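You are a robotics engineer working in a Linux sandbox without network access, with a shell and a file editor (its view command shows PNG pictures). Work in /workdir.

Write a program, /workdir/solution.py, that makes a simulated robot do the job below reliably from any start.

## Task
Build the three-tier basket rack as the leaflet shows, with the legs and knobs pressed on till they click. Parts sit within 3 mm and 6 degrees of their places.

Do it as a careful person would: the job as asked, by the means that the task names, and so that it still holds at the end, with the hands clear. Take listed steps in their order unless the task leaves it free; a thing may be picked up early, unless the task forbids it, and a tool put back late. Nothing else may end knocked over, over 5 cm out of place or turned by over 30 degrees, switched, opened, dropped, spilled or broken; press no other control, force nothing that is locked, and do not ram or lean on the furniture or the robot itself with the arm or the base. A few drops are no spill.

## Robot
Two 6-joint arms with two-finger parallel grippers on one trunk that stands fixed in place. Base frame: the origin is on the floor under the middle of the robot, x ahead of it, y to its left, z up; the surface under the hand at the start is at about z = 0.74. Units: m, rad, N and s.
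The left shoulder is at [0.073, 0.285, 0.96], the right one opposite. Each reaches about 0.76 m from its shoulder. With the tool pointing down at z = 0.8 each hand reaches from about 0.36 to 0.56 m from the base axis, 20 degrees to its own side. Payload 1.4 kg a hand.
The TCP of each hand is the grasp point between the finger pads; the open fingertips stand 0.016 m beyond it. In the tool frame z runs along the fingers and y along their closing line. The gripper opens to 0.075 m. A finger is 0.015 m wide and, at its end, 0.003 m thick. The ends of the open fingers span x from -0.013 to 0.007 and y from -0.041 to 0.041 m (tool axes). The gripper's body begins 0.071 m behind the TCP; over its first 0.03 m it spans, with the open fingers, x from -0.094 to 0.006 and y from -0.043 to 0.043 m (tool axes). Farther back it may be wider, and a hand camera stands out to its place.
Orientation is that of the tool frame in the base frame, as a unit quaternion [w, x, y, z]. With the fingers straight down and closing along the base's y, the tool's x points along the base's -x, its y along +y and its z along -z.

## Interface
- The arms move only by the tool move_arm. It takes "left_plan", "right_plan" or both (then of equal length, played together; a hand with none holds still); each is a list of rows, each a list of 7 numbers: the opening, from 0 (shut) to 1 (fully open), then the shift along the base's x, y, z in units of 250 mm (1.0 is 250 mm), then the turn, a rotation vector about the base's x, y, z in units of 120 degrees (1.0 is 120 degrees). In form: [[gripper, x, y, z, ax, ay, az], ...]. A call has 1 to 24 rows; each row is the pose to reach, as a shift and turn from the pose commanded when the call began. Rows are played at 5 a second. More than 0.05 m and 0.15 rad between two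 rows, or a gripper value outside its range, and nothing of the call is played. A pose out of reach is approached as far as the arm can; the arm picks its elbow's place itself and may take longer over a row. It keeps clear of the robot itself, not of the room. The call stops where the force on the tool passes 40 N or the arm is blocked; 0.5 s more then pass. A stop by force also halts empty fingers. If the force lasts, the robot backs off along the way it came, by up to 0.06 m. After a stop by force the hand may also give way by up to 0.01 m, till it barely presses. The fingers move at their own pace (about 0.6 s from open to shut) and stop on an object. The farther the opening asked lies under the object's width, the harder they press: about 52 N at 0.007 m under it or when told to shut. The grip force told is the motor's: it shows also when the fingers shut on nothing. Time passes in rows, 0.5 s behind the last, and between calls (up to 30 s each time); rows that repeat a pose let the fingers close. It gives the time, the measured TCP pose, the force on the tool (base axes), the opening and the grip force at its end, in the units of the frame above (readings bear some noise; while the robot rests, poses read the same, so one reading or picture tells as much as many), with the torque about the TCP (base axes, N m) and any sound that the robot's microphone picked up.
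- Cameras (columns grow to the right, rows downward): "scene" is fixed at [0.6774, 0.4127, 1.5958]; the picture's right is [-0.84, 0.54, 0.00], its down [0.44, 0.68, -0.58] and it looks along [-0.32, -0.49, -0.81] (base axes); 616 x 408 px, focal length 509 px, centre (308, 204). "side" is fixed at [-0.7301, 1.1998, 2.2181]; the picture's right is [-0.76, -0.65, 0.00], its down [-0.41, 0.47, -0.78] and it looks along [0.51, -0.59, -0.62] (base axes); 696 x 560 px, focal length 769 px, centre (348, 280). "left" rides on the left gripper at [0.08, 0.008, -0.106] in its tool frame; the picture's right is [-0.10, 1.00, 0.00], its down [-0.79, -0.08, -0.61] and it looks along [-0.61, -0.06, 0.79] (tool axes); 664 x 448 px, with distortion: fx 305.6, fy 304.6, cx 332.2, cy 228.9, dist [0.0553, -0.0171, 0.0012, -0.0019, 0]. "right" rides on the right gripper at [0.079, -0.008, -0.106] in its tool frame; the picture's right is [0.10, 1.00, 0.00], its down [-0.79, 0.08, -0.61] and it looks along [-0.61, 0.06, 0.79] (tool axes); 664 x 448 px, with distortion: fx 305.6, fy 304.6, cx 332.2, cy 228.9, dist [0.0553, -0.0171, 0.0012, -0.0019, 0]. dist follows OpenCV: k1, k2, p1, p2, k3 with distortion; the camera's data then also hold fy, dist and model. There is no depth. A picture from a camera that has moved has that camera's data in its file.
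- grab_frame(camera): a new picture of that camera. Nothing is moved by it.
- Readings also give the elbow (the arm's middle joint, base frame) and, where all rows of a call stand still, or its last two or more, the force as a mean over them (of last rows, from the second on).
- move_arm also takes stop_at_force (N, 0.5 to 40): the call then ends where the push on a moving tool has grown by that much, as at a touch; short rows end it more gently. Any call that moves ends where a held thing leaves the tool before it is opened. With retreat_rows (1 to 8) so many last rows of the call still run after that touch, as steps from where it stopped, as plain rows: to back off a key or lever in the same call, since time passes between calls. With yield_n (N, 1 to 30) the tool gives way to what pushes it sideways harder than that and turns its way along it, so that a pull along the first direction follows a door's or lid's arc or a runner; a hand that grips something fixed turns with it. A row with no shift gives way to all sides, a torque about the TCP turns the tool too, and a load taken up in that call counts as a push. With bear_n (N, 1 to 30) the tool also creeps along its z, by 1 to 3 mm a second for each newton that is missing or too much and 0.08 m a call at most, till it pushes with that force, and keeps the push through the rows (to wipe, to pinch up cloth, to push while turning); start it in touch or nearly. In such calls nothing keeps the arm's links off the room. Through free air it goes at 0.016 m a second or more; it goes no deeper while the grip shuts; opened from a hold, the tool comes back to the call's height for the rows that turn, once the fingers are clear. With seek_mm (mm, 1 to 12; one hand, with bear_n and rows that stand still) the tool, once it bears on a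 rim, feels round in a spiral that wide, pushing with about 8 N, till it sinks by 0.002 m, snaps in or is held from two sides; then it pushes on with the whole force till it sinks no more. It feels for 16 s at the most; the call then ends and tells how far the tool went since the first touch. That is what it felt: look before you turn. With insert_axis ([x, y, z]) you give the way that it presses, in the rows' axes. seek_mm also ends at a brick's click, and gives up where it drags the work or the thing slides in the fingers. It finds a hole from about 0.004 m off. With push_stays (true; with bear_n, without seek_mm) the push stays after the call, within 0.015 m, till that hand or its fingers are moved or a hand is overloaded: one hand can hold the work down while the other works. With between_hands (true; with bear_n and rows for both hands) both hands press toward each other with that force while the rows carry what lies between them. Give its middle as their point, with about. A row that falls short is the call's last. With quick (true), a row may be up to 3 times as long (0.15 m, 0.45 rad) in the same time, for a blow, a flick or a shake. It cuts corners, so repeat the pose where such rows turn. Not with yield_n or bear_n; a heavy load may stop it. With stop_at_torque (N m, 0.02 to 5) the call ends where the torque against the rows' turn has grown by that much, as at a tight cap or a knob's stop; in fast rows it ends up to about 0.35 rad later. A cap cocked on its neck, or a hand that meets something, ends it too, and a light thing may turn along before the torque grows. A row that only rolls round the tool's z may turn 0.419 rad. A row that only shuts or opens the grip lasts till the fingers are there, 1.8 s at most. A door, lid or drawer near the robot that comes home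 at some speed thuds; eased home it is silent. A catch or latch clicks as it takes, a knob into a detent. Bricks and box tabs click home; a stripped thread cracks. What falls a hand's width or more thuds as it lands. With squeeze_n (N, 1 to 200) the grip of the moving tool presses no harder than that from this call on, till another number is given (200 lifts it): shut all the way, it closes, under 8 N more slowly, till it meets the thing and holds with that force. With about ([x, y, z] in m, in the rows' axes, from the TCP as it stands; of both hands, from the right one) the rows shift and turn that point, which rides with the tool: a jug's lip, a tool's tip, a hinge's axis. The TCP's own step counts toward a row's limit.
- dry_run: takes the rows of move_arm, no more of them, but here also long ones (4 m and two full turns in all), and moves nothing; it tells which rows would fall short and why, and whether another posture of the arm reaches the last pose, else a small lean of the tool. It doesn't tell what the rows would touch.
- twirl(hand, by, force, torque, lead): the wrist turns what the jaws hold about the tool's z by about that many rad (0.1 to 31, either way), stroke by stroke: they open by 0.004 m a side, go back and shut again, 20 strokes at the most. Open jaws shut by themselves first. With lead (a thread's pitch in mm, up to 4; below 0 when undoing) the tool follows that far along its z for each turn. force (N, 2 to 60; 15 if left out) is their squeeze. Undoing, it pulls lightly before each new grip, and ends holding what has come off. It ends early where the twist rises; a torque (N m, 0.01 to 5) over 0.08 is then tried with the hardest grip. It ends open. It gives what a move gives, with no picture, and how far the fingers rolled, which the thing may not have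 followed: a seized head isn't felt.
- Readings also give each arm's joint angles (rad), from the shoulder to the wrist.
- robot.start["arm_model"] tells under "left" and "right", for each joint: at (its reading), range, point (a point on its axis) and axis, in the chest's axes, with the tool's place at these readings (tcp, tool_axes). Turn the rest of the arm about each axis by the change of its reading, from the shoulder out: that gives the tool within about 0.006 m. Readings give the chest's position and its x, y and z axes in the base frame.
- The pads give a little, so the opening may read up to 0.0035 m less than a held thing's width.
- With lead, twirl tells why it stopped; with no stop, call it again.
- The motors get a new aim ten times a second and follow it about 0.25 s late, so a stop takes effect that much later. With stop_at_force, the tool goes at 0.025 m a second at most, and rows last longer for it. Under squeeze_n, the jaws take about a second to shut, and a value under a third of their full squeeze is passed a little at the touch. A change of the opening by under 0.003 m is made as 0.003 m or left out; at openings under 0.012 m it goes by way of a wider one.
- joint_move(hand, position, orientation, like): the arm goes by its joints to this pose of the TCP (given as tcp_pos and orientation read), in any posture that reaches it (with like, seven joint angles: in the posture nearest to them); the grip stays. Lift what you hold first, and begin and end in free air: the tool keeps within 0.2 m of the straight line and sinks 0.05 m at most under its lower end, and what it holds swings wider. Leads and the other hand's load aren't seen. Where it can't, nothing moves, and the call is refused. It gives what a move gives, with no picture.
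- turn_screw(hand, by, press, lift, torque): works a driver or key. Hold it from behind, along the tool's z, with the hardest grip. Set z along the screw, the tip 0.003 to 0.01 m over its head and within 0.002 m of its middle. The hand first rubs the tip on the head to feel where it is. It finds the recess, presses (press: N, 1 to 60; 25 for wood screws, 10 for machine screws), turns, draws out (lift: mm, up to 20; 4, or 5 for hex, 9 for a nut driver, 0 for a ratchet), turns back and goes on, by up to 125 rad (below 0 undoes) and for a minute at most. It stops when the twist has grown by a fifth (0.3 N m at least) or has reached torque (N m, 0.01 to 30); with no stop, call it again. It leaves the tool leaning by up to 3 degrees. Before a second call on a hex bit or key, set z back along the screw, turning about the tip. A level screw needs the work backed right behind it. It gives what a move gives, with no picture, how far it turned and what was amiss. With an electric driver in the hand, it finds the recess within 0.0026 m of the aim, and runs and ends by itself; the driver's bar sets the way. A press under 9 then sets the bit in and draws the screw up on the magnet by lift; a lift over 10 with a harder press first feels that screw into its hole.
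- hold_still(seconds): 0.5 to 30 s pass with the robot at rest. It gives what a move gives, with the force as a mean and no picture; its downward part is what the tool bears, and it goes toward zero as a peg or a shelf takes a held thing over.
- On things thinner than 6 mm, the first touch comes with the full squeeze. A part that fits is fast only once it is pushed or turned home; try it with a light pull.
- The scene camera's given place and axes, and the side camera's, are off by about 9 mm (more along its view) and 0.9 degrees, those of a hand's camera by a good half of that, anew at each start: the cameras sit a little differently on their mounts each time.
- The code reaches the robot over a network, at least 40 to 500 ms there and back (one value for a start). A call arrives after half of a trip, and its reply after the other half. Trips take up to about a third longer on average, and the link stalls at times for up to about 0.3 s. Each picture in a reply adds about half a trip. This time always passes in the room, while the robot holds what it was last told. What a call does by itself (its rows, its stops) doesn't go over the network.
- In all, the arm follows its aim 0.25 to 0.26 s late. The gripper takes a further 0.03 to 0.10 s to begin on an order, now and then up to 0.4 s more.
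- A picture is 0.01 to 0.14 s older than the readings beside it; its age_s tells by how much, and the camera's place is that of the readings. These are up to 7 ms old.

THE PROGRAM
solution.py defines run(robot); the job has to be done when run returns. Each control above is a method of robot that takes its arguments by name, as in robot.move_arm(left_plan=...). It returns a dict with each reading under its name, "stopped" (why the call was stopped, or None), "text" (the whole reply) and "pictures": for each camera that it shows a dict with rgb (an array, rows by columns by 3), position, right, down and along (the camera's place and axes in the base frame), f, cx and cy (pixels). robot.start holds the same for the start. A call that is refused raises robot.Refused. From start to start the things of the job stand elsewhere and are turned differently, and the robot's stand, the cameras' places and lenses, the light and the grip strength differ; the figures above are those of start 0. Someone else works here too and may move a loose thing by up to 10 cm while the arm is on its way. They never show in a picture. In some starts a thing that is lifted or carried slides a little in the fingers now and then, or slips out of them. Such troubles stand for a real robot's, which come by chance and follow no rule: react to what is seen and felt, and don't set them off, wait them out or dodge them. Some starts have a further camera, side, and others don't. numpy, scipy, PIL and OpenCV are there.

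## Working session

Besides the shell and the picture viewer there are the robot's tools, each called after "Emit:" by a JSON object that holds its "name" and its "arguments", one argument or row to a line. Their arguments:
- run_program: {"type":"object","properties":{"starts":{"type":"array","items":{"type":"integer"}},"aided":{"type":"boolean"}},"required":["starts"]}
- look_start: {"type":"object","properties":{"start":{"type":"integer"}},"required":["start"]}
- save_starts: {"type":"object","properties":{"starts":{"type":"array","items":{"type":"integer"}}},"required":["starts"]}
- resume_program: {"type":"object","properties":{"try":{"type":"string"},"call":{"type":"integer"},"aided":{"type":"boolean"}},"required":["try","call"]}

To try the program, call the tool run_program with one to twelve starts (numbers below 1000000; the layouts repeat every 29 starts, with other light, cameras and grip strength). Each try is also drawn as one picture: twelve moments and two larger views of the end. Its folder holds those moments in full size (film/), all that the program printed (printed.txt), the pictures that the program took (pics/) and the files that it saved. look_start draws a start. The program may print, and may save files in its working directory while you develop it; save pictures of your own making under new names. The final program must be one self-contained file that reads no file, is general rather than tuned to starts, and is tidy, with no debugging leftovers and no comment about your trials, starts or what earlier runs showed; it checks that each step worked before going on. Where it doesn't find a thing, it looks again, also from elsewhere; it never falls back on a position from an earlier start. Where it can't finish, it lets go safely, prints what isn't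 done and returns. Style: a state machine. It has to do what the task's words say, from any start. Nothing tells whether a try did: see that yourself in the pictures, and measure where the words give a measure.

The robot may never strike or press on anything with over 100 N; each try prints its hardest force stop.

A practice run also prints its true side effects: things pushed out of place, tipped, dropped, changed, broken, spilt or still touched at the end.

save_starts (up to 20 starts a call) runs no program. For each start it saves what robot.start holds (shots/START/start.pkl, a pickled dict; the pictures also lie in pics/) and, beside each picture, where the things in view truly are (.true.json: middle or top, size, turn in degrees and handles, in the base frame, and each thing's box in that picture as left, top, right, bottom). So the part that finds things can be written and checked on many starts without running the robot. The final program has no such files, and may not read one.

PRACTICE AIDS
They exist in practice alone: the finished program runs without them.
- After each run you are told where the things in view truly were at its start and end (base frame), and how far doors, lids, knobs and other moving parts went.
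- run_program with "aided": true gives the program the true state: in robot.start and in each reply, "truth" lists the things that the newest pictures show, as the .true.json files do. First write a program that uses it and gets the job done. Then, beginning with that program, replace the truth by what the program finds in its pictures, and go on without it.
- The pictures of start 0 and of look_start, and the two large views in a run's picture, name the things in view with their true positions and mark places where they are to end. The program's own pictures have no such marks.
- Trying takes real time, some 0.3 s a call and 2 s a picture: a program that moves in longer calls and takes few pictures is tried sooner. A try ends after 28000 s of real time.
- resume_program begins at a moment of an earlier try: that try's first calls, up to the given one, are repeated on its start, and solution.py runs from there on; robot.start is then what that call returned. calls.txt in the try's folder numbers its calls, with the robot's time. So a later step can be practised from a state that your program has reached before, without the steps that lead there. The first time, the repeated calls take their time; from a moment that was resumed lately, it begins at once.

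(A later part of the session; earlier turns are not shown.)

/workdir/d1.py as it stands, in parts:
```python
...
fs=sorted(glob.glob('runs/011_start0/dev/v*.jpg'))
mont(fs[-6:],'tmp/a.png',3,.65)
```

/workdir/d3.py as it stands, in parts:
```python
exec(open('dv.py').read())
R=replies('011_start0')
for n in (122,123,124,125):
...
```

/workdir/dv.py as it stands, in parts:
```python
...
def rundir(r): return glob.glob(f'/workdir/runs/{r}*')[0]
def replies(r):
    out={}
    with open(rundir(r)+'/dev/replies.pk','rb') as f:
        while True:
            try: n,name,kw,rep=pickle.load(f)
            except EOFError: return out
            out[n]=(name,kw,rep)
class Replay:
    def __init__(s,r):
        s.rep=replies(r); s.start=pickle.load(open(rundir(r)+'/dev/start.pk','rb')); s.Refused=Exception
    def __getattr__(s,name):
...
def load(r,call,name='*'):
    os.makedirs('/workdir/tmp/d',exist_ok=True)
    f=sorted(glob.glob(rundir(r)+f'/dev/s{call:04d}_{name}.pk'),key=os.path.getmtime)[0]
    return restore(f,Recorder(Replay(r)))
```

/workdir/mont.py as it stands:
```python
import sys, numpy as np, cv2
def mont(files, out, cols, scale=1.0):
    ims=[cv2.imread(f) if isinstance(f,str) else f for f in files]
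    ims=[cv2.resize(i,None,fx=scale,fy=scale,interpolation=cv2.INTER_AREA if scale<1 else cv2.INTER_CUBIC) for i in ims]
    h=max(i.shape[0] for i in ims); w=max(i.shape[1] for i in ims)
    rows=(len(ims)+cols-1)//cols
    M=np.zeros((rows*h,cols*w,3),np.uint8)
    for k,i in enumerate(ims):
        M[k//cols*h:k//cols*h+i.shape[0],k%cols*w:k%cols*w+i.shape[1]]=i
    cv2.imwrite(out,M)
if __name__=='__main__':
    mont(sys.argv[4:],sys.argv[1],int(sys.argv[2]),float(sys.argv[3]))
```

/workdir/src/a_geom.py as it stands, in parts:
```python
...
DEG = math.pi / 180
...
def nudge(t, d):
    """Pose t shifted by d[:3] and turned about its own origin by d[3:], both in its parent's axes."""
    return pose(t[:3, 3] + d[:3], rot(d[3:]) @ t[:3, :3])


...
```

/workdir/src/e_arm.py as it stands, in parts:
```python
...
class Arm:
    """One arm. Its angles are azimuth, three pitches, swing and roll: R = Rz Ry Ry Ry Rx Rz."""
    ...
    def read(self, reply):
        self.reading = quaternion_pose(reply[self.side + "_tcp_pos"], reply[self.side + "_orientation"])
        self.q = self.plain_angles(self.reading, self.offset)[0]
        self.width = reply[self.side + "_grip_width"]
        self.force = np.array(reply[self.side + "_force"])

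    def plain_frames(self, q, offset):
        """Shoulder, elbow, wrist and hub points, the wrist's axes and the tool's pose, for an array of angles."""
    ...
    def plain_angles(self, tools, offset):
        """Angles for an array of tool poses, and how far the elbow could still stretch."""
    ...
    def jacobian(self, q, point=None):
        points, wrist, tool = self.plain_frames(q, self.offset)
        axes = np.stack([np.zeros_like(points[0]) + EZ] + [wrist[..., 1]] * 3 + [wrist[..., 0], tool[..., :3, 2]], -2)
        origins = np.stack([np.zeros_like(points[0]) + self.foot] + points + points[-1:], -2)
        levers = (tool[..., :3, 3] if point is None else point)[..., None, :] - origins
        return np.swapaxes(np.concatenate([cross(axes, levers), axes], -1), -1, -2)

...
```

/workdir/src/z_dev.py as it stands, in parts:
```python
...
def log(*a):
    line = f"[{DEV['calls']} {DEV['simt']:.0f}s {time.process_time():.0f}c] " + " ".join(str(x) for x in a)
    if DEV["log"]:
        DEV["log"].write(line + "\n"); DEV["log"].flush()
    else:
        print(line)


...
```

Emit:
{"name": "run_program", "arguments": {
  "starts": [0,3,11,17]
}}

```text
start 0: the program ran to its end; ended at 496 s after 197 calls; force stops 0; side effects: rk mid is still touched; picture: runs/014_start0/film.png
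truly, at the start (base frame, m): rack basket middle [0.55, -0.167, 0.767], turned 7.0 degrees; basket divider middle [0.323, -0.541, 0.771], turned -81.0 degrees; rack basket middle [0.544, 0.158, 0.767], turned 138.0 degrees; basket divider middle [0.359, -0.535, 0.771], turned -81.0 degrees; rack basket middle [0.544, -0.395, 0.767], turned -102.0 degrees; basket divider middle [0.394, -0.529, 0.771], turned -81.0 degrees; cutlery cup middle [0.329, -0.378, 0.762], turned -55.0 degrees; cutlery cup middle [0.369, -0.158, 0.762], turned 148.0 degrees; rack leg middle [0.445, -0.022, 0.75], turned -89.0 degrees; rack leg middle [0.261, -0.298, 0.75], turned -14.0 degrees; rack leg middle [0.378, 0.271, 0.75], turned 55.0 degrees; rack leg middle [0.35, -0.067, 0.75], turned 8.0 degrees; rack leg middle [0.304, 0.129, 0.75], turned 77.0 degrees; rack leg middle [0.314, 0.219, 0.75], turned 88.0 degrees; rack leg middle [0.376, -0.005, 0.75], turned -12.0 degrees; rack leg middle [0.273, -0.105, 0.75], turned 82.0 degrees
truly, at the end (base frame, m): rack basket middle [0.386, -0.051, 0.767], turned 79.0 degrees; basket divider middle [0.387, -0.051, 0.769], turned -11.0 degrees; rack basket middle [0.4, -0.044, 0.877], turned 80.0 degrees; basket divider middle [0.359, -0.535, 0.771], turned -80.0 degrees; rack basket middle [0.544, -0.395, 0.767], turned -102.0 degrees; basket divider middle [0.394, -0.529, 0.771], turned -80.0 degrees; cutlery cup middle [0.329, -0.378, 0.762], turned -55.0 degrees; cutlery cup middle [0.365, -0.168, 0.762], turned 164.0 degrees; rack leg middle [0.372, -0.321, 0.75], turned 4.0 degrees; rack leg middle [0.261, -0.298, 0.75], turned -14.0 degrees; rack leg middle [0.38, 0.27, 0.75], turned -35.0 degrees; rack leg middle [0.403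, -0.256, 0.75], turned -161.0 degrees; rack leg middle [0.311, -0.129, 0.818], turned 119.0 degrees; rack leg middle [0.429, -0.151, 0.818], turned 146.0 degrees; rack leg middle [0.462, 0.026, 0.818], turned 140.0 degrees; rack leg middle [0.344, 0.048, 0.818], turned -141.0 degrees
the green basket isn't where it was
not done: yellow basket, white divider, white leg, white leg, white leg, white leg, red basket, white divider, black knob, black knob, black knob, black knob, blue cup, blue cup
calls 197 sim 495.7 cpu 49 real 634

start 3: the program ran to its end; ended at 215 s after 90 calls; force stops 0; side effects: rk low is still touched; picture: runs/014_start3/film.png
truly, at the start (base frame, m): rack basket middle [0.439, -0.182, 0.767], turned 77.0 degrees; basket divider middle [0.342, -0.5, 0.771], turned -88.0 degrees; rack basket middle [0.546, 0.152, 0.767], turned -136.0 degrees; basket divider middle [0.378, -0.499, 0.771], turned -88.0 degrees; rack basket middle [0.557, -0.438, 0.767], turned -71.0 degrees; basket divider middle [0.414, -0.497, 0.771], turned -88.0 degrees; cutlery cup middle [0.302, 0.206, 0.762], turned 22.0 degrees; cutlery cup middle [0.295, -0.302, 0.762], turned 146.0 degrees; rack leg middle [0.25, -0.085, 0.75], turned -91.0 degrees; rack leg middle [0.642, -0.139, 0.75], turned -128.0 degrees; rack leg middle [0.238, -0.165, 0.75], turned -167.0 degrees; rack leg middle [0.311, -0.166, 0.75], turned 73.0 degrees; rack leg middle [0.345, 0.072, 0.75], turned 12.0 degrees; rack leg middle [0.353, -0.002, 0.75], turned 159.0 degrees; rack leg middle [0.376, 0.153, 0.75], turned -104.0 degrees; rack leg middle [0.312, -0.091, 0.75], turned 7.0 degrees
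truly, at the end (base frame, m): rack basket middle [0.432, -0.076, 0.782], turned 91.0 degrees; basket divider middle [0.342, -0.5, 0.771], turned -88.0 degrees; rack basket middle [0.546, 0.152, 0.767], turned -136.0 degrees; basket divider middle [0.378, -0.499, 0.771], turned -88.0 degrees; rack basket middle [0.557, -0.438, 0.767], turned -71.0 degrees; basket divider middle [0.414, -0.497, 0.771], turned -88.0 degrees; cutlery cup middle [0.302, 0.206, 0.762], turned 22.0 degrees; cutlery cup middle [0.295, -0.302, 0.762], turned 146.0 degrees; rack leg middle [0.25, -0.085, 0.75], turned -91.0 degrees; rack leg middle [0.642, -0.139, 0.75], turned -128.0 degrees; rack leg middle [0.238, -0.165, 0.75], turned -167.0 degrees; rack leg middle [0.311, -0.166, 0.75], turned 73.0 degrees; rack leg middle [0.345, 0.072, 0.75], turned 12.0 degrees; rack leg middle [0.582, -0.243, 0.75], turned 114.0 degrees; rack leg middle [0.376, 0.153, 0.75], turned -104.0 degrees; rack leg middle [0.396, 0.279, 0.75], turned 110.0 degrees
the basket in the fingers can't be made out
not done: green basket, white divider, white leg, white leg, white leg, white leg, yellow basket, white divider, white leg, white leg, white leg, white leg, red basket, white divider, black knob, black knob, black knob, black knob, blue cup, blue cup
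calls 90 sim 214.4 cpu 40 real 258

start 11: the program ran to its end; ended at 1 s after 2 calls; force stops 0; side effects: none; picture: runs/014_start11/film.png
truly, at the start (base frame, m): rack basket middle [0.664, -0.159, 0.767], turned 7.0 degrees; basket divider middle [0.432, -0.435, 0.771], turned -99.0 degrees; rack basket middle [0.665, 0.178, 0.767], turned -93.0 degrees; basket divider middle [0.468, -0.441, 0.771], turned -99.0 degrees; rack basket middle [0.66, -0.409, 0.767], turned -106.0 degrees; basket divider middle [0.503, -0.447, 0.771], turned -99.0 degrees; cutlery cup middle [0.445, -0.018, 0.762], turned 91.0 degrees; cutlery cup middle [0.515, 0.102, 0.762], turned -39.0 degrees; rack leg middle [0.383, 0.072, 0.75], turned -34.0 degrees; rack leg middle [0.418, 0.163, 0.75], turned 152.0 degrees; rack leg middle [0.536, -0.028, 0.75], turned -163.0 degrees; rack leg middle [0.47, -0.145, 0.75], turned -24.0 degrees; rack leg middle [0.695, 0.016, 0.75], turned 149.0 degrees; rack leg middle [0.375, 0.226, 0.75], turned -167.0 degrees; rack leg middle [0.521, 0.184, 0.75], turned 22.0 degrees; rack leg middle [0.505, -0.214, 0.75], turned 34.0 degrees
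truly, at the end (base frame, m): rack basket middle [0.664, -0.159, 0.767], turned 7.0 degrees; basket divider middle [0.432, -0.435, 0.771], turned -99.0 degrees; rack basket middle [0.665, 0.178, 0.767], turned -93.0 degrees; basket divider middle [0.468, -0.441, 0.771], turned -99.0 degrees; rack basket middle [0.66, -0.409, 0.767], turned -106.0 degrees; basket divider middle [0.503, -0.447, 0.771], turned -99.0 degrees; cutlery cup middle [0.445, -0.018, 0.762], turned 91.0 degrees; cutlery cup middle [0.515, 0.102, 0.762], turned -39.0 degrees; rack leg middle [0.383, 0.072, 0.75], turned -34.0 degrees; rack leg middle [0.418, 0.163, 0.75], turned 152.0 degrees; rack leg middle [0.536, -0.028, 0.75], turned -163.0 degrees; rack leg middle [0.47, -0.145, 0.75], turned -24.0 degrees; rack leg middle [0.695, 0.016, 0.75], turned 149.0 degrees; rack leg middle [0.375, 0.226, 0.75], turned -167.0 degrees; rack leg middle [0.521, 0.184, 0.75], turned 22.0 degrees; rack leg middle [0.505, -0.214, 0.75], turned 34.0 degrees
path[-1]] * (shake > 0)) - arm.sag, opening)
    ~~~~~~~~~^^^^^^^^^^^^^^^^^^^^^^^^^^^^^^^^^^^^^^^^^^^^^^^^^^^^^^^^^^^^^^^^^^^
  File "solution.py", line 1574, in play
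    reply = self.robot.move_arm(**{arm.side + "_plan": [[float(x) for x in row] for row in plan]})
  File "solution.py", line 2538, in call
    reply = getattr(self.robot, name)(**kw)
           ~~~~~~~~~~~~^^
Refused: 1.0026666666666668 is not a number from 0 to 1

calls 2 sim 0.0 cpu 1 real 2

start 17: the program ran to its end; ended at 586 s after 248 calls; force stops 0; side effects: rk leg2 is still touched; picture: runs/014_start17/film.png
truly, at the start (base frame, m): rack basket middle [0.661, -0.063, 0.767], turned 92.0 degrees; basket divider middle [0.44, -0.342, 0.771], turned -103.0 degrees; rack basket middle [0.685, 0.174, 0.767], turned -178.0 degrees; basket divider middle [0.475, -0.35, 0.771], turned -103.0 degrees; rack basket middle [0.752, -0.393, 0.767], turned -129.0 degrees; basket divider middle [0.51, -0.359, 0.771], turned -103.0 degrees; cutlery cup middle [0.53, 0.155, 0.762], turned -58.0 degrees; cutlery cup middle [0.512, -0.217, 0.762], turned 173.0 degrees; rack leg middle [0.464, 0.421, 0.75], turned 114.0 degrees; rack leg middle [0.577, 0.308, 0.75], turned 27.0 degrees; rack leg middle [0.4, 0.177, 0.75], turned 75.0 degrees; rack leg middle [0.482, 0.28, 0.75], turned 135.0 degrees; rack leg middle [0.46, -0.035, 0.75], turned 159.0 degrees; rack leg middle [0.441, 0.353, 0.75], turned -178.0 degrees; rack leg middle [0.656, 0.357, 0.75], turned -91.0 degrees; rack leg middle [0.482, -0.127, 0.75], turned -52.0 degrees
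truly, at the end (base frame, m): rack basket middle [0.463, -0.032, 0.767], turned 89.0 degrees; basket divider middle [0.463, -0.031, 0.769], turned 178.0 degrees; rack basket middle [0.685, 0.174, 0.767], turned -178.0 degrees; basket divider middle [0.476, -0.351, 0.771], turned -104.0 degrees; rack basket middle [0.752, -0.393, 0.767], turned -129.0 degrees; basket divider middle [0.51, -0.359, 0.771], turned -104.0 degrees; cutlery cup middle [0.53, 0.155, 0.762], turned -58.0 degrees; cutlery cup middle [0.512, -0.217, 0.762], turned 173.0 degrees; rack leg middle [0.464, 0.421, 0.75], turned 114.0 degrees; rack leg middle [0.577, 0.308, 0.75], turned 27.0 degrees; rack leg middle [0.401, -0.12, 0.818], turned 120.0 degrees; rack leg middle [0.525, 0.057, 0.818], turned 126.0 degrees; rack leg middle [0.567, -0.362, 0.75], turned -16.0 degrees; rack leg middle [0.52, -0.123, 0.818], turned 109.0 degrees; rack leg middle [0.656, 0.357, 0.75], turned -91.0 degrees; rack leg middle [0.405, 0.06, 0.818], turned -136.0 degrees
the leg doesn't click
not done: white leg, yellow basket, white divider, white leg, white leg, white leg, white leg, red basket, white divider, black knob, black knob, black knob, black knob, blue cup, blue cup
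calls 248 sim 586.2 cpu 48 real 736
```

```bash
cd /workdir && cat > lg.sh <<'E'
#!/bin/bash
# lg.sh RUN [from-call] [to-call]
awk -v a=${2:-0} -v b=${3:-99999} '{n=substr($1,2)+0} n>=a && n<=b' runs/$1*/log.txt | grep -v "  sag \|STATE \|blocking \[\]" | sed 's/array//g; s/  */ /g; s/\[ /[/g; s/ [0-9]*c\]/]/' | cut -c1-${W:-190}
E
chmod +x lg.sh; ./lg.sh 014_start0 30 | grep -v "restance\|focus\|closed\| held \| rack "; ./lg.sh 014_start0 185 | tail -12
```

```text
[31 91s] at grasp [1.5 0.29 2.29 0.3 -0.4 0.17]
[38 106s] laid [0.72 -0.06 -0.86 -0.12 -0.04 -0.06]
[41 109s] blocking ['leg', 'leg']
[41 109s] aside leg 5.5443269866541876
[41 109s] PLAN white leg l c0.6 at[361. 2. 760.] tilt0 -> spot l c0.6 at[305. 47. 760.] tilt0 grasp [-11. 0. 16.] [1. 0. 0.]
[45 128s] at grasp [0.92 -0.29 2.06 -0.08 -0.2 0.06]
[52 143s] laid [-0.29 -0.59 -0.85 -0.03 0.01 -0.06]
[55 146s] blocking ['leg']
[55 146s] aside leg 6.458777476938387
[55 146s] PLAN white leg r c0.7 at[445. -36. 760.] tilt0 -> spot r c0.7 at[371. -304. 760.] tilt0 grasp [10. 0. 52.] [-1. 0. -0.]
[60 167s] at grasp [0.94 -0.17 1.66 0.08 -0.09 0.02]
[67 184s] laid [0.65 -0.17 -0.85 0. 0. 0.07]
[70 188s] PLAN green basket r c0.5 at[460. -174. 773.] tilt0 -> spot r c0.4 at[411. -107. 773.] tilt0 grasp [93. -2. 33.] [0. 0. -1.]
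[73 199s] at grasp [1.37 -0.31 0.97 0.27 -0.32 -0.08]
[79 212s] laid [0.39 -0.62 2.24 0.17 -0.09 0.05]
[82 216s] PLAN white divider r c0.3 at[327. -537. 784.] tilt10 -> SEAT r c0.3 at[426. -16. 782.] tilt10 grasp [2. 0. 36.] [-0.17 0. -0.98]
[85 226s] at grasp [0.74 0.96 1.41 -0.19 -0.05 -0.02]
[92 241s] aligned [-1.36 0.64 -2.93 -0.25 0.15 0.28]
[94 244s] aligned [0.77 0.84 -0.52 -0.06 0.05 -0.14]
[96 248s] aligned [-0.64 -0.5 0.31 0.11 0.27 0.21]
[97 252s] down [0.68 1.23 3.05 0.34 -0.32 -0.12] [-0.4 -0.4 2.5]
[98 255s] nudged [-0.75 -0.9 -1.47 -0.12 0.05 0.18] [-0.1 -0.3 -0.9]
[99 255s] seen [2.46 -0.33 -1.34 -0.27 -0.67 0.13]
[102 259s] CHECK divider shown 0.53 score 0.97 edges 0.97 [0.2 -0.07 -0.23 -0.1 -0.12 0.19]
[102 259s] PLAN white leg l c1.0 at[294. 23. 760.] tilt30 -> SEAT l c1.2 at[493. 68. 826.] tilt60 grasp [-11. 0. 44.] [0.87 0. -0.5 ]
[107 277s] at grasp [0.55 -2.2 1.11 -0.35 -0.47 0.12]
[114 293s] aligned [-1.33 1.92 -2.48 -0.11 -0.18 -0. ]
[116 296s] aligned [0.92 1.64 0.48 0.19 0.49 0. ]
[118 300s] aligned [-0.31 -0.4 0.54 0.09 -0.32 -0. ]
[119 304s] down [0.62 0.26 1.46 -0.21 -0.34 -0. ] [-0.3 -0.6 2. ]
[120 306s] nudged [0.57 -0.37 1.95 -0.05 -0.43 -0. ] [-0.1 -0.6 -0.5]
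[121 306s] seen [0.47 -0.24 1.91 0.25 -0.08 -0. ]
[122 311s] TEXT heard: snap
[122 311s] pressed 19 1 [-1.04 -0.26 0.38 -0.22 0.45 0. ]
[125 315s] CHECK leg shown 0.88 score 0.51 edges 0.89 [0.91 -0.4 0.34 0.13 0.29 0. ]
[125 315s] PLAN white leg l c1.3 at[315. 240. 759.] tilt40 -> SEAT l c0.9 at[465. -110. 836.] tilt50 grasp [-10. 0. 55.] [0.77 0. -0.64]
[129 331s] at grasp [-0.89 0.07 1.25 0.12 0. 0.19]
[136 348s] aligned [-0.89 -0.15 -3.59 0.12 0.39 0. ]
[138 351s] aligned [-0.83 -0.02 -2.93 0.35 0.28 0. ]
[140 355s] aligned [-0.16 0.21 -1.1 0.1 0.02 0. ]
[141 358s] down [-0.32 -0.13 3.62 -0.24 -0.13 -0. ] [0. -0.4 2. ]
[142 361s] nudged [-2.27 1.63 1.91 0.25 0.12 0. ] [-1.4 1. 0.1]
[143 361s] seen [0.28 -0.04 2.06 0.02 0.08 0. ]
[144 366s] TEXT heard: snap
[144 366s] pressed 19 1 [0.12 1.36 0.66 -0.02 0.26 0. ]
[147 370s] CHECK leg shown 0.90 score 0.76 edges 0.94 [1.59 -1.27 0.58 -1.19 -1.34 -0. ]
[147 370s] PLAN white leg r c1.0 at[276. -95. 760.] tilt30 -> SEAT r c1.2 at[375. 76. 826.] tilt60 grasp [-11. 0. 44.] [0.87 0. -0.5 ]
[151 386s] at grasp [-0.26 1.76 1.07 0.19 -0.1 0.2 ]
[158 401s] aligned [-0.06 -1.43 -1.13 -0.38 0.31 0. ]
[160 405s] aligned [-1.49 -0.41 -0.53 -0.3 0.19 0. ]
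[162 409s] aligned [0.64 0.92 1.39 0.56 -0.43 -0. ]
[163 412s] down [0.19 0.69 1.7 0.35 -0.14 -0. ] [0.6 -0.4 1.9]
[164 415s] nudged [0.45 0.41 1.4 0.38 -0.06 -0. ] [-1. -0.4 -0.1]
[165 415s] seen [-0.52 -0.62 2. 0.29 -0.01 -0. ]
[166 420s] TEXT heard: snap
[166 420s] pressed 19 1 [-1.18 -0.96 0.38 -0.16 0.12 0. ]
[169 424s] CHECK leg shown 0.97 score 0.52 edges 0.95 [-1.44 -1.77 -0.02 -1.38 1.01 0. ]
[169 424s] PLAN white leg l c1.1 at[306. 147. 760.] tilt30 -> SEAT l c1.2 at[345. -81. 835.] tilt60 grasp [-11. 0. 53.] [0.87 0. -0.5 ]
[173 439s] at grasp [0.79 0.29 1.31 -0.18 -0.37 0.04]
[180 455s] aligned [-0.78 0.22 -1.3 0.35 0.28 0. ]
[181 459s] down [-0.1 -0.79 0.98 -0.26 -0.13 -0. ] [-0.4 -0.9 4.1]
[182 462s] nudged [0.28 -0.65 1.7 -0.31 -0.21 -0. ] [-0.9 0.7 0.2]
[183 462s] seen [0.24 0.03 1.94 -0.61 -0.29 -0. ]
[184 466s] TEXT heard: snap
[184 466s] pressed 19 1 [0.72 1.05 0.46 0.04 0.1 0. ]
[187 470s] CHECK leg shown 0.97 score 0.52 edges 0.84 [-0.22 0.54 -0.04 0.45 0.31 0. ]
[187 470s] PLAN yellow basket l c0.5 at[472. 221. 772.] tilt10 -> SEAT l c0.4 at[440. 78. 873.] tilt10 grasp [93. 2. 32.] [0. -0.17 -0.98]
[191 483s] at grasp [0.85 -1.37 2.31 -0.05 -0.22 -0.11]
[195 491s] peek [78, 79, 326, 105, 138, 725, 639, 395]
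[197 496s] PRINT the green basket isn't where it was
[197 496s] PRINT not done: yellow basket, white divider, white leg, white leg, white leg, white leg, red basket, white divider, black knob, black knob, black knob, black knob, blue cup, blue
[187 470s] CHECK leg shown 0.97 score 0.52 edges 0.84 [-0.22 0.54 -0.04 0.45 0.31 0. ]
[187 470s] PLAN yellow basket l c0.5 at[472. 221. 772.] tilt10 -> SEAT l c0.4 at[440. 78. 873.] tilt10 grasp [93. 2. 32.] [0. -0.17 -0.98]
[190 478s] focus basket shown 0.78 score 0.89
[190 478s] restance [1.71 2.28 0. -0. -0. 0.12]
[191 483s] at grasp [0.85 -1.37 2.31 -0.05 -0.22 -0.11]
[192 484s] closed 2.4 3.0
[195 491s] peek [78, 79, 326, 105, 138, 725, 639, 395]
[197 496s] held basket shown 0.56 score 0.92 edges 0.95 [2.04 0.11 13.58 -0.64 -0.87 -0.01]
[197 496s] rack shown 0.22 score -0.01 edges 0.05 [([-0.26, 0.05, -0.07, 0.01, 0.03, -0. ]), ([1.06, -0.21, 0. , 0. , 0. , -0.33])]
[197 496s] rack shown 0.22 score -0.01 edges 0.04 [([-0.26, 0.05, -0.06, 0.01, 0.03, -0. ]), ([1.02, -0.2 , 0. , 0. , 0. , -0.28])]
[197 496s] PRINT the green basket isn't where it was
[197 496s] PRINT not done: yellow basket, white divider, white leg, white leg, white leg, white leg, red basket, white divider, black knob, black knob, black knob, black knob, blue cup, blue
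```

View /workdir/runs/014_start0/film.png

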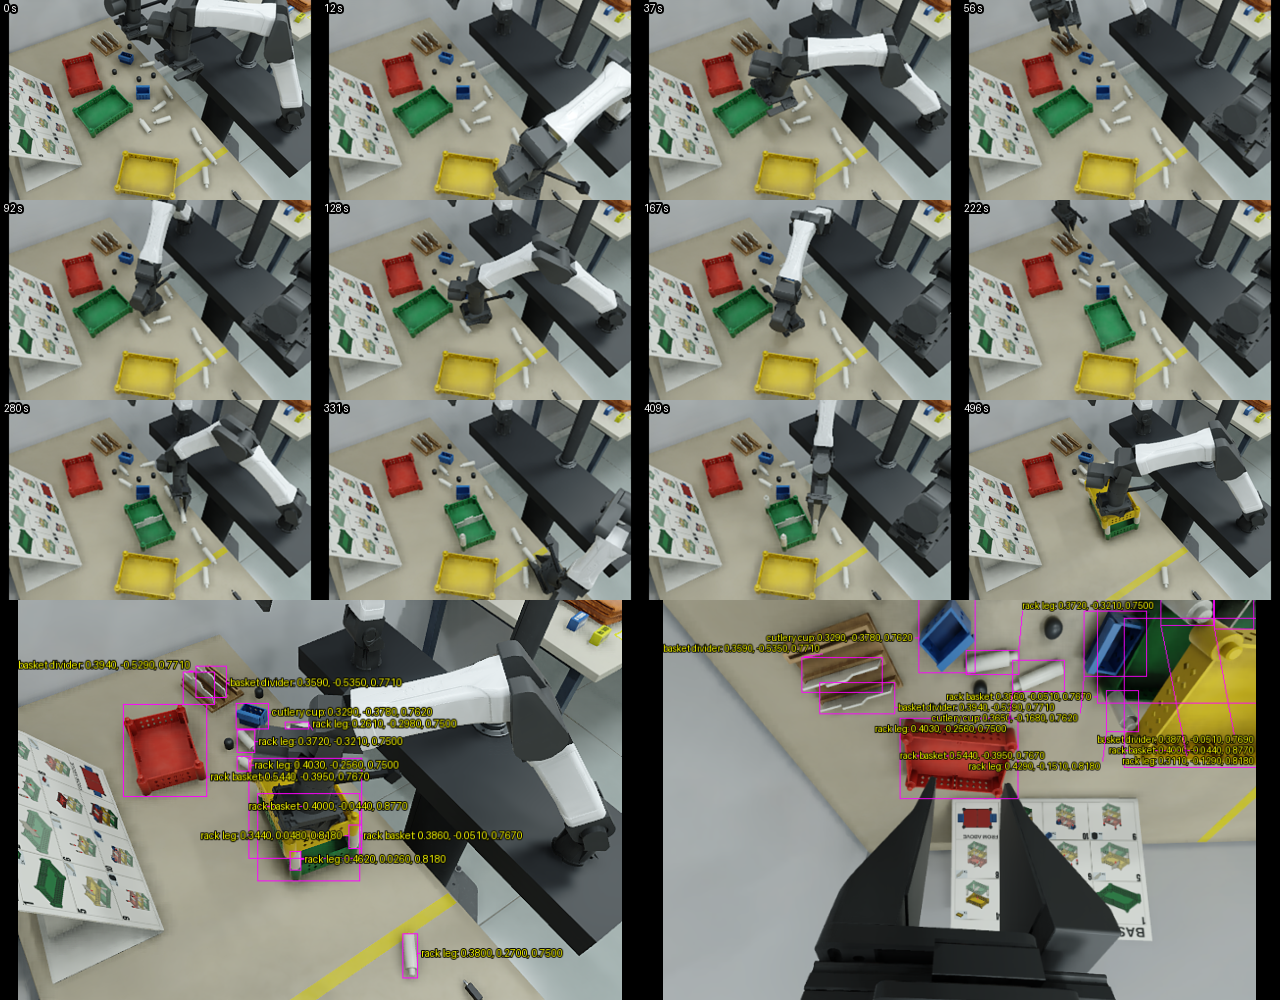

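```bash
cd /workdir && ./lg.sh 014_start3 75; ls runs/014_start3/dev/*.jpg | tail -1;  ./lg.sh 014_start17 110 | grep -v "restance\|focus\|closed\| held \| rack "
```

```text
[78 192s] held leg shown 0.52 score 0.74 edges 0.77 [-1.55 0.06 -1.51 -0.01 0.53 0.13]
[80 195s] laid [0.63 0.17 2.32 0.14 -0.32 0.11]
[83 198s] focus leg shown 1.00 score 0.73
[83 198s] PLAN green basket r c0.4 at[412. -272. 773.] tilt0 -> spot r c0.4 at[428. -168. 773.] tilt0 grasp [93. -2. 33.] [0. 0. -1.]
[85 204s] focus basket shown 0.72 score 0.69
[85 204s] restance [-1.55 -2.32 0. 0. 0. 0.02]
[86 208s] at grasp [1.18 -0.28 0.9 0.08 -0.35 0.19]
[87 209s] closed 2.3 3.0
[90 214s] held basket shown 0.44 score 0.69 edges 0.58 [-0.98 0.08 2.57 0.1 -2.58 -0.49]
[90 214s] held basket shown 0.45 score 0.70 edges 0.55 [-1.83 0.12 7.64 0.06 -7.07 -0.43]
[90 214s] PRINT the basket in the fingers can't be made out
[90 214s] PRINT not done: green basket, white divider, white leg, white leg, white leg, white leg, yellow basket, white divider, white leg, white leg, white leg, white leg, red basket, white
runs/014_start3/dev/v0090_3.jpg
[111 282s] aligned [-1.05 0.35 -1.51 -0.34 0.48 0.13]
[113 285s] aligned [-0.55 -1.5 -5.75 -0.42 0.75 -0.08]
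[115 289s] aligned [0.55 -1.22 -1.07 -0.06 0.02 0.29]
[116 293s] down [1.47 1.54 4.16 0.28 -0.43 0.1 ] [-1. -0.5 2.2]
[117 296s] nudged [-0.42 -0.62 0.52 -0.04 0.13 -0.17] [-3.3 -1.7 -0.9]
[118 296s] seen [1.61 0.22 1.1 -0.2 -0.67 -0.16]
[121 299s] CHECK divider shown 0.53 score 0.97 edges 0.97 [0.1 0.21 -0.17 -0.03 -0.12 0.05]
[121 299s] PLAN white leg l c0.6 at[453. 355. 760.] tilt0 -> pass l c0.2 at[367. 107. 840.] tilt29 r c0.4 at[348. 81. 844.] tilt65 -> SEAT r c0.2 at[524. -120. 833.] tilt10 grasp [10. 0. 21.
[125 313s] at grasp [0.87 -0.24 0.45 -0.21 -0.47 0.21]
[132 329s] pass fit [0.47 -1.62 0.07 0.28 -0.15 0.06] {'shown': 0.7379912663755459, 'edges': np.float64(0.8581979320531757), 'fill': np.float64(0.6371681415929203), 'spill': np.float64(0.247
[133 332s] at grasp [-0.56 0.4 1.85 0.26 -0.16 -0.03]
[142 352s] aligned [-1.27 0.16 -6.42 -0.41 0.7 0. ]
[144 355s] aligned [0.1 -0.58 -1.71 -0.22 0.27 -0. ]
[145 358s] down [-0.11 0.24 -0.1 0.06 -0.02 0. ] [1.1 0.3 1.2]
[146 361s] nudged [-1.2 -1.18 1.11 -0.11 0.29 0. ] [5. 2.9 -0.4]
[147 361s] seen [1.68 0.76 1.97 0.04 0.21 0. ]
[148 365s] TEXT heard: snap
[148 365s] pressed 19 1 [-1.06 1.03 -1.51 0.15 0.23 0. ]
[151 369s] CHECK leg shown 0.87 score 0.70 edges 0.92 [1.06 0.63 -2.62 -0.7 2. 0. ]
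[151 369s] PLAN white leg l c0.6 at[490. 270. 760.] tilt0 -> pass l c0.3 at[431. 101. 848.] tilt27 r c0.4 at[415. 74. 852.] tilt70 -> SEAT r c0.4 at[525. 53. 832.] tilt30 grasp [10. 0. 21.] 
[155 382s] at grasp [1.25 0.3 2.15 -0.09 -0.37 0.25]
[163 400s] pass fit [-0.29 -1.26 0.31 0.43 -0.17 0.07] {'shown': 0.8209606986899564, 'edges': np.float64(0.8028169014084507), 'fill': np.float64(0.5037037037037037), 'spill': np.float64(0.34
[164 404s] at grasp [-0.08 -0.11 2.35 0.25 -0.11 -0.02]
[173 422s] aligned [1.87 1.72 0.86 0.2 -0.41 -0. ]
[175 426s] aligned [0.21 -0.51 -1.29 -0.08 0. -0. ]
[176 429s] down [3.37 3.22 12.71 0.89 -1.03 -0. ] [1.4 0.3 5.1]
[177 432s] nudged [4.3 4.11 13.7 0.87 -1.07 -0. ] [8.9 7.3 5.3]
[178 432s] seen [4.63 3.2 13.4 0.94 -1.04 -0. ]
[182 438s] aligned [0.02 0.28 -1.26 -0.49 0.33 -0. ]
[183 442s] down [3.75 4.61 11.5 0.7 -1.01 -0. ] [3.5 3.4 6.1]
[184 445s] nudged [-0.11 0.17 2.5 -0.21 -0.07 -0. ] [-4.2 -3.1 -1.1]
[185 445s] seen [0.13 0.25 2.49 -0.69 0.36 -0. ]
[186 449s] TEXT heard: snap
[186 449s] pressed 19 1 [0.1 0.13 1.41 0.05 -0.26 -0. ]
[189 452s] CHECK leg shown 1.00 score 0.73 edges 0.89 [-0.46 -0.24 1.65 0.48 -0.13 0. ]
[189 452s] PLAN white leg r c1.3 at[617. -340. 760.] tilt30 -> SEAT r c1.4 at[399. 52. 796.] tilt60 grasp [-11. 0. 14.] [0.87 0. -0.5 ]
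[192 463s] at grasp [-0.02 -0.11 0.54 -0.13 -0.03 0.01]
[199 478s] aligned [1.02 -1.23 0.61 -0.04 -0.25 -0. ]
[201 482s] aligned [-0.45 -1.29 -0.92 0.1 0.53 0. ]
[203 485s] aligned [0.15 -0.35 0.01 -0.09 -0.18 -0. ]
[204 488s] down [1.96 2.85 5.94 0.68 -0.67 -0. ] [-1.4 -1.1 2.5]
[205 491s] nudged [0.16 -1.08 1.91 -0.01 -0.08 -0. ] [0.7 0.7 3.6]
[206 491s] seen [-0.04 0.59 2.69 -0.72 0.62 0. ]
[207 495s] TEXT heard: snap
[207 495s] pressed 19 1 [-0.86 -0.21 0.53 -0.33 0.51 0. ]
[210 499s] CHECK leg shown 0.96 score 0.62 edges 0.94 [-1.88 -2.65 0.49 -0.76 0.65 -0. ]
[210 499s] PLAN white leg l c0.6 at[378. 182. 759.] tilt10 -> pass l c0.3 at[361. -34. 865.] tilt71 r c0.5 at[359. -61. 891.] tilt35 -> SEAT r c0.2 at[398. -120. 833.] tilt10 grasp [-10. 0. 
[214 514s] at grasp [0.36 -0.25 0.3 -0.02 -0.07 -0. ]
[221 529s] pass fit [0.65 1.29 -0.43 0.08 -0.17 -0.09] {'shown': 0.7543859649122807, 'edges': np.float64(0.173469387755102), 'fill': np.float64(0.23684210526315788), 'spill': np.float64(0.14
[222 532s] at grasp [1.2 -0.55 1.81 0.1 -0.24 0.31]
[230 549s] aligned [-1.07 0.64 -0.92 -0.14 0.37 0. ]
[232 552s] aligned [-0.85 -0.32 -1.02 0.17 0.07 0. ]
[233 555s] down [2.84 0.96 12.47 0.14 -0.77 -0. ] [3.2 0.9 9.8]
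[234 558s] nudged [3.02 0.81 12.77 0.28 -0.86 -0. ] [0.2 -0.2 5. ]
[235 558s] seen [3.25 0.51 13.77 0.15 -0.86 -0. ]
[239 565s] aligned [1.59 -1.07 -0.37 -0.13 -0.1 -0. ]
[241 568s] aligned [-0.24 0.68 -0.72 0.07 -0.02 0. ]
[242 572s] down [0.09 1.36 11.27 -0.01 -0.16 -0. ] [1.6 0.5 8.1]
[243 574s] TEXT heard: snap
[243 574s] nudged [-0.69 0.05 1.93 -0.23 0.26 0. ] [1.5 0.7 1. ]
[244 574s] seen [-0.54 -0.58 2.01 -0.13 0.1 -0. ]
[245 578s] pressed 19 0 [-0.85 0.13 1.7 0. 0. 0. ]
[246 581s] pressed 23 0 [-0.47 -0.54 1.81 0.01 0.02 0. ]
[247 583s] pressed 27 0 [-0.85 0.03 1.7 0. 0. 0. ]
[248 586s] pressed 31 0 [-0.46 -0.42 1.79 0.04 -0.1 -0. ]
[248 586s] PRINT the leg doesn't click
[248 586s] PRINT not done: white leg, yellow basket, white divider, white leg, white leg, white leg, white leg, red basket, white divider, black knob, black knob, black knob, black knob, blu
```

```bash
cd /workdir && cat > d4.py <<'E'
exec(open('dv.py').read())
def chain(r):
    R=replies(r); st=pickle.load(open(rundir(r)+'/dev/start.pk','rb')); arms={s:Arm(s,st) for s in('left','right')}
    cmd={s:a.reading.copy() for s,a in arms.items()}; out=[]
    for n,(name,kw,rep) in R.items():
        if name!='move_arm': continue
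        for s,a in arms.items():
            if s+'_plan' in kw:
                rows=np.array(kw[s+'_plan']); T=np.array([nudge(cmd[s],np.r_[x[1:4]*.25,x[4:]*120*DEG]) for x in rows])
                aims=a.plain_angles(np.concatenate([cmd[s][None],T]),a.offset)[0]; q0=a.q.copy(); cmd[s]=T[-1]; a.read(rep)
                out.append(dict(n=n,s=s,aims=aims,q0=q0,q=a.q.copy(),w=a.width,a=a,F=a.force))
        if rep['stopped']: break
    return out
if __name__=='__main__':
  for r in sys.argv[1:]:
    D=chain(r)
    for s in('left','right'):
        line=[]
        for j in range(6):
            up=[];dn=[];sh=[]
            for d in D:
                if d['s']!=s or d['F'][2]>4: continue
                A=d['aims'][:,j]; e=(d['q'][j]-A[-1])*1e3; steps=np.diff(A)
                shaken=len(A)>4 and (np.sign(steps[-4:][1:])!=np.sign(steps[-4:][:-1])).all()
                if shaken: sh.append(e)
                elif abs(d['q'][j]-d['q0'][j])>0.006 and ((steps>=-1e-3).all() or (steps<=1e-3).all()): (up if d['q'][j]>d['q0'][j] else dn).append(e)
            f=lambda v:f'{np.median(v):5.1f}±{np.std(v):3.1f}({len(v)})' if len(v) else '  -  '
            line.append(f' j{j} up{f(up)} dn{f(dn)} sh{f(sh)}')
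        print(r,s); print('\n'.join(''.join(line[k:k+3]) for k in(0,3)))
E
python3 d4.py 014_start0 014_start3 014_start17
```

```text
014_start0 left
 j0 up -5.4±2.5(7) dn  2.2±1.0(3) sh  0.1±1.8(29) j1 up-11.7±2.5(5) dn 15.2±5.1(16) sh  4.4±4.6(29) j2 up -7.9±2.3(9) dn  5.7±6.8(11) sh -4.5±3.4(29)
 j3 up -9.7±4.0(15) dn 13.1±3.9(4) sh  5.0±4.3(29) j4 up-10.9±1.9(3) dn  6.0±2.7(7) sh -1.0±6.3(29) j5 up -5.7±2.4(7) dn  4.3±1.5(2) sh -1.0±2.1(29)
014_start0 right
 j0 up -3.4±0.6(2) dn  5.2±2.1(6) sh -0.4±2.0(29) j1 up-13.2±4.1(5) dn 18.4±4.8(16) sh  1.8±3.8(29) j2 up -9.3±5.3(6) dn  8.3±6.7(11) sh -1.2±4.9(29)
 j3 up -9.7±6.8(13) dn 12.1±4.6(5) sh  3.5±4.5(29) j4 up -1.4±2.1(3) dn  7.4±4.6(5) sh -0.7±3.3(29) j5 up -5.4±4.0(5) dn  5.8±1.1(5) sh -1.6±2.4(29)
014_start3 left
 j0 up -7.2±3.0(4) dn 11.1±4.1(3) sh  0.6±2.3(14) j1 up-12.0±0.0(1) dn 14.1±3.0(9) sh -1.3±4.6(14) j2 up-10.2±2.4(4) dn 10.0±2.3(6) sh  2.2±5.3(14)
 j3 up -8.2±3.1(9) dn 10.4±0.0(1) sh  1.8±4.4(14) j4 up-12.7±0.7(2) dn  9.8±4.4(5) sh -0.1±3.0(14) j5 up -6.6±2.0(5) dn  9.3±2.5(3) sh -1.7±2.1(14)
014_start3 right
 j0 up -4.4±1.0(4) dn  6.2±0.5(2) sh -0.9±1.4(17) j1 up  -   dn  7.9±6.4(9) sh  1.6±5.5(17) j2 up -0.1±7.1(5) dn 14.2±5.7(5) sh -0.1±4.1(17)
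 j3 up-12.8±3.7(8) dn  9.5±8.5(2) sh  0.2±3.2(17) j4 up -9.8±2.4(3) dn  9.5±1.0(3) sh -0.3±2.6(17) j5 up -8.6±4.0(3) dn  5.6±1.5(3) sh -1.7±2.4(17)
014_start17 left
 j0 up -4.4±2.7(10) dn  4.4±2.6(4) sh  1.4±2.2(18) j1 up-21.4±0.0(1) dn 16.6±5.2(16) sh -1.2±5.2(18) j2 up -8.8±5.6(6) dn  8.1±6.2(11) sh -0.6±2.9(18)
 j3 up -7.5±3.2(15) dn  8.8±1.6(2) sh  2.2±2.7(18) j4 up-11.1±2.1(3) dn  8.7±1.1(8) sh  0.8±2.6(18) j5 up -9.9±2.9(10) dn  1.6±3.7(4) sh -1.6±2.3(18)
014_start17 right
 j0 up -5.5±0.8(4) dn  6.1±2.1(7) sh -0.5±2.0(58) j1 up-16.2±4.6(6) dn 18.6±8.4(19) sh  2.7±4.8(57) j2 up-10.4±5.0(11) dn  7.4±6.4(13) sh -1.2±4.4(57)
 j3 up -7.1±6.8(18) dn  8.4±8.6(6) sh  2.8±4.2(57) j4 up -3.7±4.0(4) dn  9.5±9.0(7) sh  0.9±3.0(57) j5 up -7.2±1.3(5) dn  8.1±3.4(6) sh -0.6±3.1(58)
```

```bash
cd /workdir && python3 - <<'E'
import sys; sys.argv=sys.argv[:1]
exec(open('d4.py').read().split("if __name__")[0])
np.set_printoptions(precision=1,floatmode='fixed')
D=chain('014_start17')
for d in D:
    if 169<=d['n']<=186 or 227<=d['n']<=243:
        A=d['aims']; print(d['n'],d['s'][0],len(A)-1,'q0-a0',(d['q0']-A[0])*1e3,'da',(A[-1]-A[0])*1e3,'dq',(d['q']-d['q0'])*1e3,'q-a',(d['q']-A[-1])*1e3)
        if d['n'] in(176,): print(d['q']); print((A-d['q0'])*1e3); print(d['a'].jacobian(d['q'])[:3]*1e3)
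E
```

```text
169 r 24 q0-a0 [-0.2 -1.0 -0.2  8.6  1.7  0.3] da [ -168.7   429.3 -1512.8  1773.8  -279.2 -1360.4] dq [ -171.1   431.5 -1514.4  1770.7  -284.2 -1363.6] q-a [-2.7  1.3 -1.8  5.6 -3.2 -3.0]
170 r 2 q0-a0 [-2.7  1.3 -1.8  5.6 -3.2 -3.0] da [-2.2 -6.3  5.5 -6.0 -4.0 -3.5] dq [-1.1 -0.7 -5.0  5.7 -0.6 -0.9] q-a [ -1.5   6.8 -12.3  17.3   0.2  -0.4]
172 r 11 q0-a0 [ -1.5   6.8 -12.3  17.3   0.2  -0.4] da [  4.4  26.4 -42.1  27.9   1.9   5.3] dq [  4.5  22.2 -32.8  14.5   0.6   2.4] q-a [-1.4  2.7 -3.0  3.8 -1.1 -3.3]
174 r 10 q0-a0 [-1.4  2.7 -3.0  3.8 -1.1 -3.3] da [-1.8 -3.3  6.0  4.1 -2.7 -1.8] dq [-0.8 -2.4 10.4  0.8 -0.3  2.6] q-a [-0.5  3.5  1.4  0.5  1.3  1.1]
176 r 8 q0-a0 [-0.5  3.5  1.4  0.5  1.3  1.1] da [  2.2  15.3  64.4 -70.6  -0.0   6.4] dq [  1.0 -15.5  45.6 -55.0  -1.7   1.3] q-a [ -1.7 -27.3 -17.3  16.1  -0.4  -4.1]
[ 0.7  1.1  0.5  1.0  0.0 -0.0]
[[  0.5  -3.5  -1.4  -0.5  -1.3  -1.1]
 [  2.0  -8.3   6.2  -6.4  -1.9   4.7]
 [  2.1  -5.9  21.0 -24.6  -1.8   4.8]
 [  2.2  -2.8  29.0 -33.1  -1.7   4.9]
 [  2.3   0.6  36.7 -41.5  -1.6   5.0]
 [  2.4   4.1  44.2 -49.7  -1.5   5.1]
 [  2.5   6.9  50.7 -56.9  -1.5   5.2]
 [  2.6   9.5  56.9 -64.0  -1.4   5.3]
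 [  2.7  11.8  63.0 -71.1  -1.3   5.3]]
[[-367.4  -84.3 -185.2 -177.8  102.6  -27.3]
 [ 466.7  -66.6 -146.2 -140.3 -130.7   34.5]
 [   0.0 -574.0 -343.4  -91.3    0.7   -0.3]]
177 r 10 q0-a0 [ -1.7 -27.3 -17.3  16.1  -0.4  -4.1] da [ -1.1 -10.2  -8.4  12.1   1.2  -2.3] dq [  0.3   8.6 -20.3  11.4  -0.6  -2.2] q-a [ -0.4  -8.6 -29.2  15.3  -2.2  -4.0]
179 r 8 q0-a0 [ -0.4  -8.6 -29.2  15.3  -2.2  -4.0] da [  0.2 -12.9 -50.4  36.4  -1.8  -2.4] dq [ -0.6   6.0 -26.2  28.0  -2.6   0.8] q-a [-1.2 10.3 -4.9  6.9 -3.1 -0.7]
181 r 12 q0-a0 [-1.2 10.3 -4.9  6.9 -3.1 -0.7] da [  3.0  32.7 -56.5  52.0   2.6   1.8] dq [  3.5  24.9 -50.0  47.1   6.6  -0.2] q-a [-0.7  2.5  1.6  2.1  0.9 -2.7]
183 r 9 q0-a0 [-0.7  2.5  1.6  2.1  0.9 -2.7] da [  -2.6  -11.4  113.7 -103.1   -7.7    0.4] dq [ -0.5 -31.1  82.8 -83.2  -2.6  -0.7] q-a [  1.4 -17.2 -29.3  22.1   5.9  -3.8]
184 r 10 q0-a0 [  1.4 -17.2 -29.3  22.1   5.9  -3.8] da [ 1.3 -8.4 -8.4 12.1  5.5 -0.9] dq [-0.7  7.2 14.5  1.1  3.0  0.6] q-a [-0.6 -1.6 -6.4 11.0  3.4 -2.3]
186 r 13 q0-a0 [-0.6 -1.6 -6.4 11.0  3.4 -2.3] da [ -2.5 -23.5  60.4 -33.3  -2.1   0.3] dq [ -1.4 -31.4  70.1 -55.3  -3.0   1.9] q-a [  0.5  -9.5   3.3 -10.9   2.6  -0.7]
227 r 16 q0-a0 [ -0.6   1.3  -6.7   3.5 -16.1  -3.6] da [  16.4  286.1 -365.4  395.3  365.6 -399.6] dq [  14.6  291.0 -362.7  400.2  379.7 -398.7] q-a [-2.4  6.2 -4.0  8.5 -2.0 -2.7]
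229 r 10 q0-a0 [-2.4  6.2 -4.0  8.5 -2.0 -2.7] da [-7.0  7.7  2.8 -4.1 -7.4 -6.4] dq [-4.0  7.1  4.3 -6.6 -6.1 -3.4] q-a [ 0.5  5.5 -2.5  6.0 -0.8  0.3]
231 r 10 q0-a0 [ 0.5  5.5 -2.5  6.0 -0.8  0.3] da [-1.9 -5.5  6.0 -5.6  0.2 -2.1] dq [-2.3 -6.7 10.4 -9.9 -1.3 -6.0] q-a [ 0.2  4.4  1.9  1.7 -2.3 -3.6]
233 r 8 q0-a0 [ 0.2  4.4  1.9  1.7 -2.3 -3.6] da [  4.3  40.1  36.9 -64.0   8.5   0.2] dq [  2.7   4.0   4.5 -21.3   7.7   1.4] q-a [ -1.3 -31.8 -30.5  44.4  -3.1  -2.4]
234 r 10 q0-a0 [ -1.3 -31.8 -30.5  44.4  -3.1  -2.4] da [ -2.3 -13.4  -8.6  11.1  -7.1  -2.5] dq [-1.3 -2.8  3.2 -2.9 -2.0 -3.5] q-a [ -0.3 -21.2 -18.8  30.5   2.0  -3.4]
236 r 8 q0-a0 [ -0.3 -21.2 -18.8  30.5   2.0  -3.4] da [ -0.7 -35.0 -28.8  47.0   2.2  -3.7] dq [  0.1  -2.3 -10.6  26.1   3.0   0.3] q-a [ 0.6 11.5 -0.6  9.6  2.7  0.7]
238 r 10 q0-a0 [ 0.6 11.5 -0.6  9.6  2.7  0.7] da [ 3.9 12.9 -6.6  9.9 -2.3  5.1] dq [ 1.6  6.0 -7.2  0.2 -3.3  3.8] q-a [-1.8  4.6 -1.2 -0.2  1.7 -0.6]
240 r 10 q0-a0 [-1.8  4.6 -1.2 -0.2  1.7 -0.6] da [ 1.6 -3.3  4.2 -2.2 -1.4  2.7] dq [ 2.2 -1.4  4.3 -1.9 -3.9  2.6] q-a [-1.3  6.5 -1.1  0.1 -0.8 -0.7]
242 r 8 q0-a0 [-1.3  6.5 -1.1  0.1 -0.8 -0.7] da [ -2.3  39.9  38.3 -64.8   0.7  -3.2] dq [ -0.2   4.5  10.2 -16.2   2.6   1.5] q-a [  0.8 -28.9 -29.2  48.6   1.1   3.9]
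243 r 10 q0-a0 [  0.8 -28.9 -29.2  48.6   1.1   3.9] da [  0.9 -13.4  -8.6  11.1  -1.6   1.6] dq [ -1.6  18.6  11.3 -21.5  -0.5  -3.0] q-a [-1.8  3.1 -9.3 16.1  2.2 -0.8]
```

```bash
cd /workdir && python3 - <<'E'
import sys; sys.argv=sys.argv[:1]
exec(open('d4.py').read().split("if __name__")[0])
import matplotlib; matplotlib.use('Agg'); import matplotlib.pyplot as plt
fig,ax=plt.subplots(3,4,figsize=(15,9))
for c,r in enumerate(['014_start0','014_start3','014_start17','011_start0']):
    D=chain(r)
    for d in D:
        if d['F'][2]>4: continue
        pts,w,tool=d['a'].plain_frames(d['q'],d['a'].offset); rad=lambda p:np.hypot(*(p-d['a'].foot)[:2])
        com=(pts[3]*2+tool[:3,3])/3
        for j in(1,2,3):
            lever=rad(com)-rad(pts[j-1])+(0.35*(rad(pts[1])) if j==1 else 0)
            A=d['aims'][:,j]; e=(d['q'][j]-A[-1])*1e3; steps=np.diff(A)
            shaken=len(A)>4 and (np.sign(steps[-4:][1:])!=np.sign(steps[-4:][:-1])).all()
            if shaken: col='g' if len(A)>9 and (np.sign(steps[-8:][1:])!=np.sign(steps[-8:][:-1])).all() else 'y'
            elif abs(d['q'][j]-d['q0'][j])>0.008 and ((steps>=-1e-3).all() or (steps<=1e-3).all()): col='r' if d['q'][j]>d['q0'][j] else 'b'
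            else: continue
            ax[j-1,c].plot(lever,e,col+('o' if d['s']=='left' else 'x'),ms=4); ax[j-1,c].set_ylim(-30,35); ax[j-1,c].grid(True)
plt.tight_layout(); plt.savefig('tmp/a.png',dpi=80)
E
```

```text
Traceback (most recent call last):
  File "<stdin>", line 3, in <module>
ModuleNotFoundError: No module named 'matplotlib'
```

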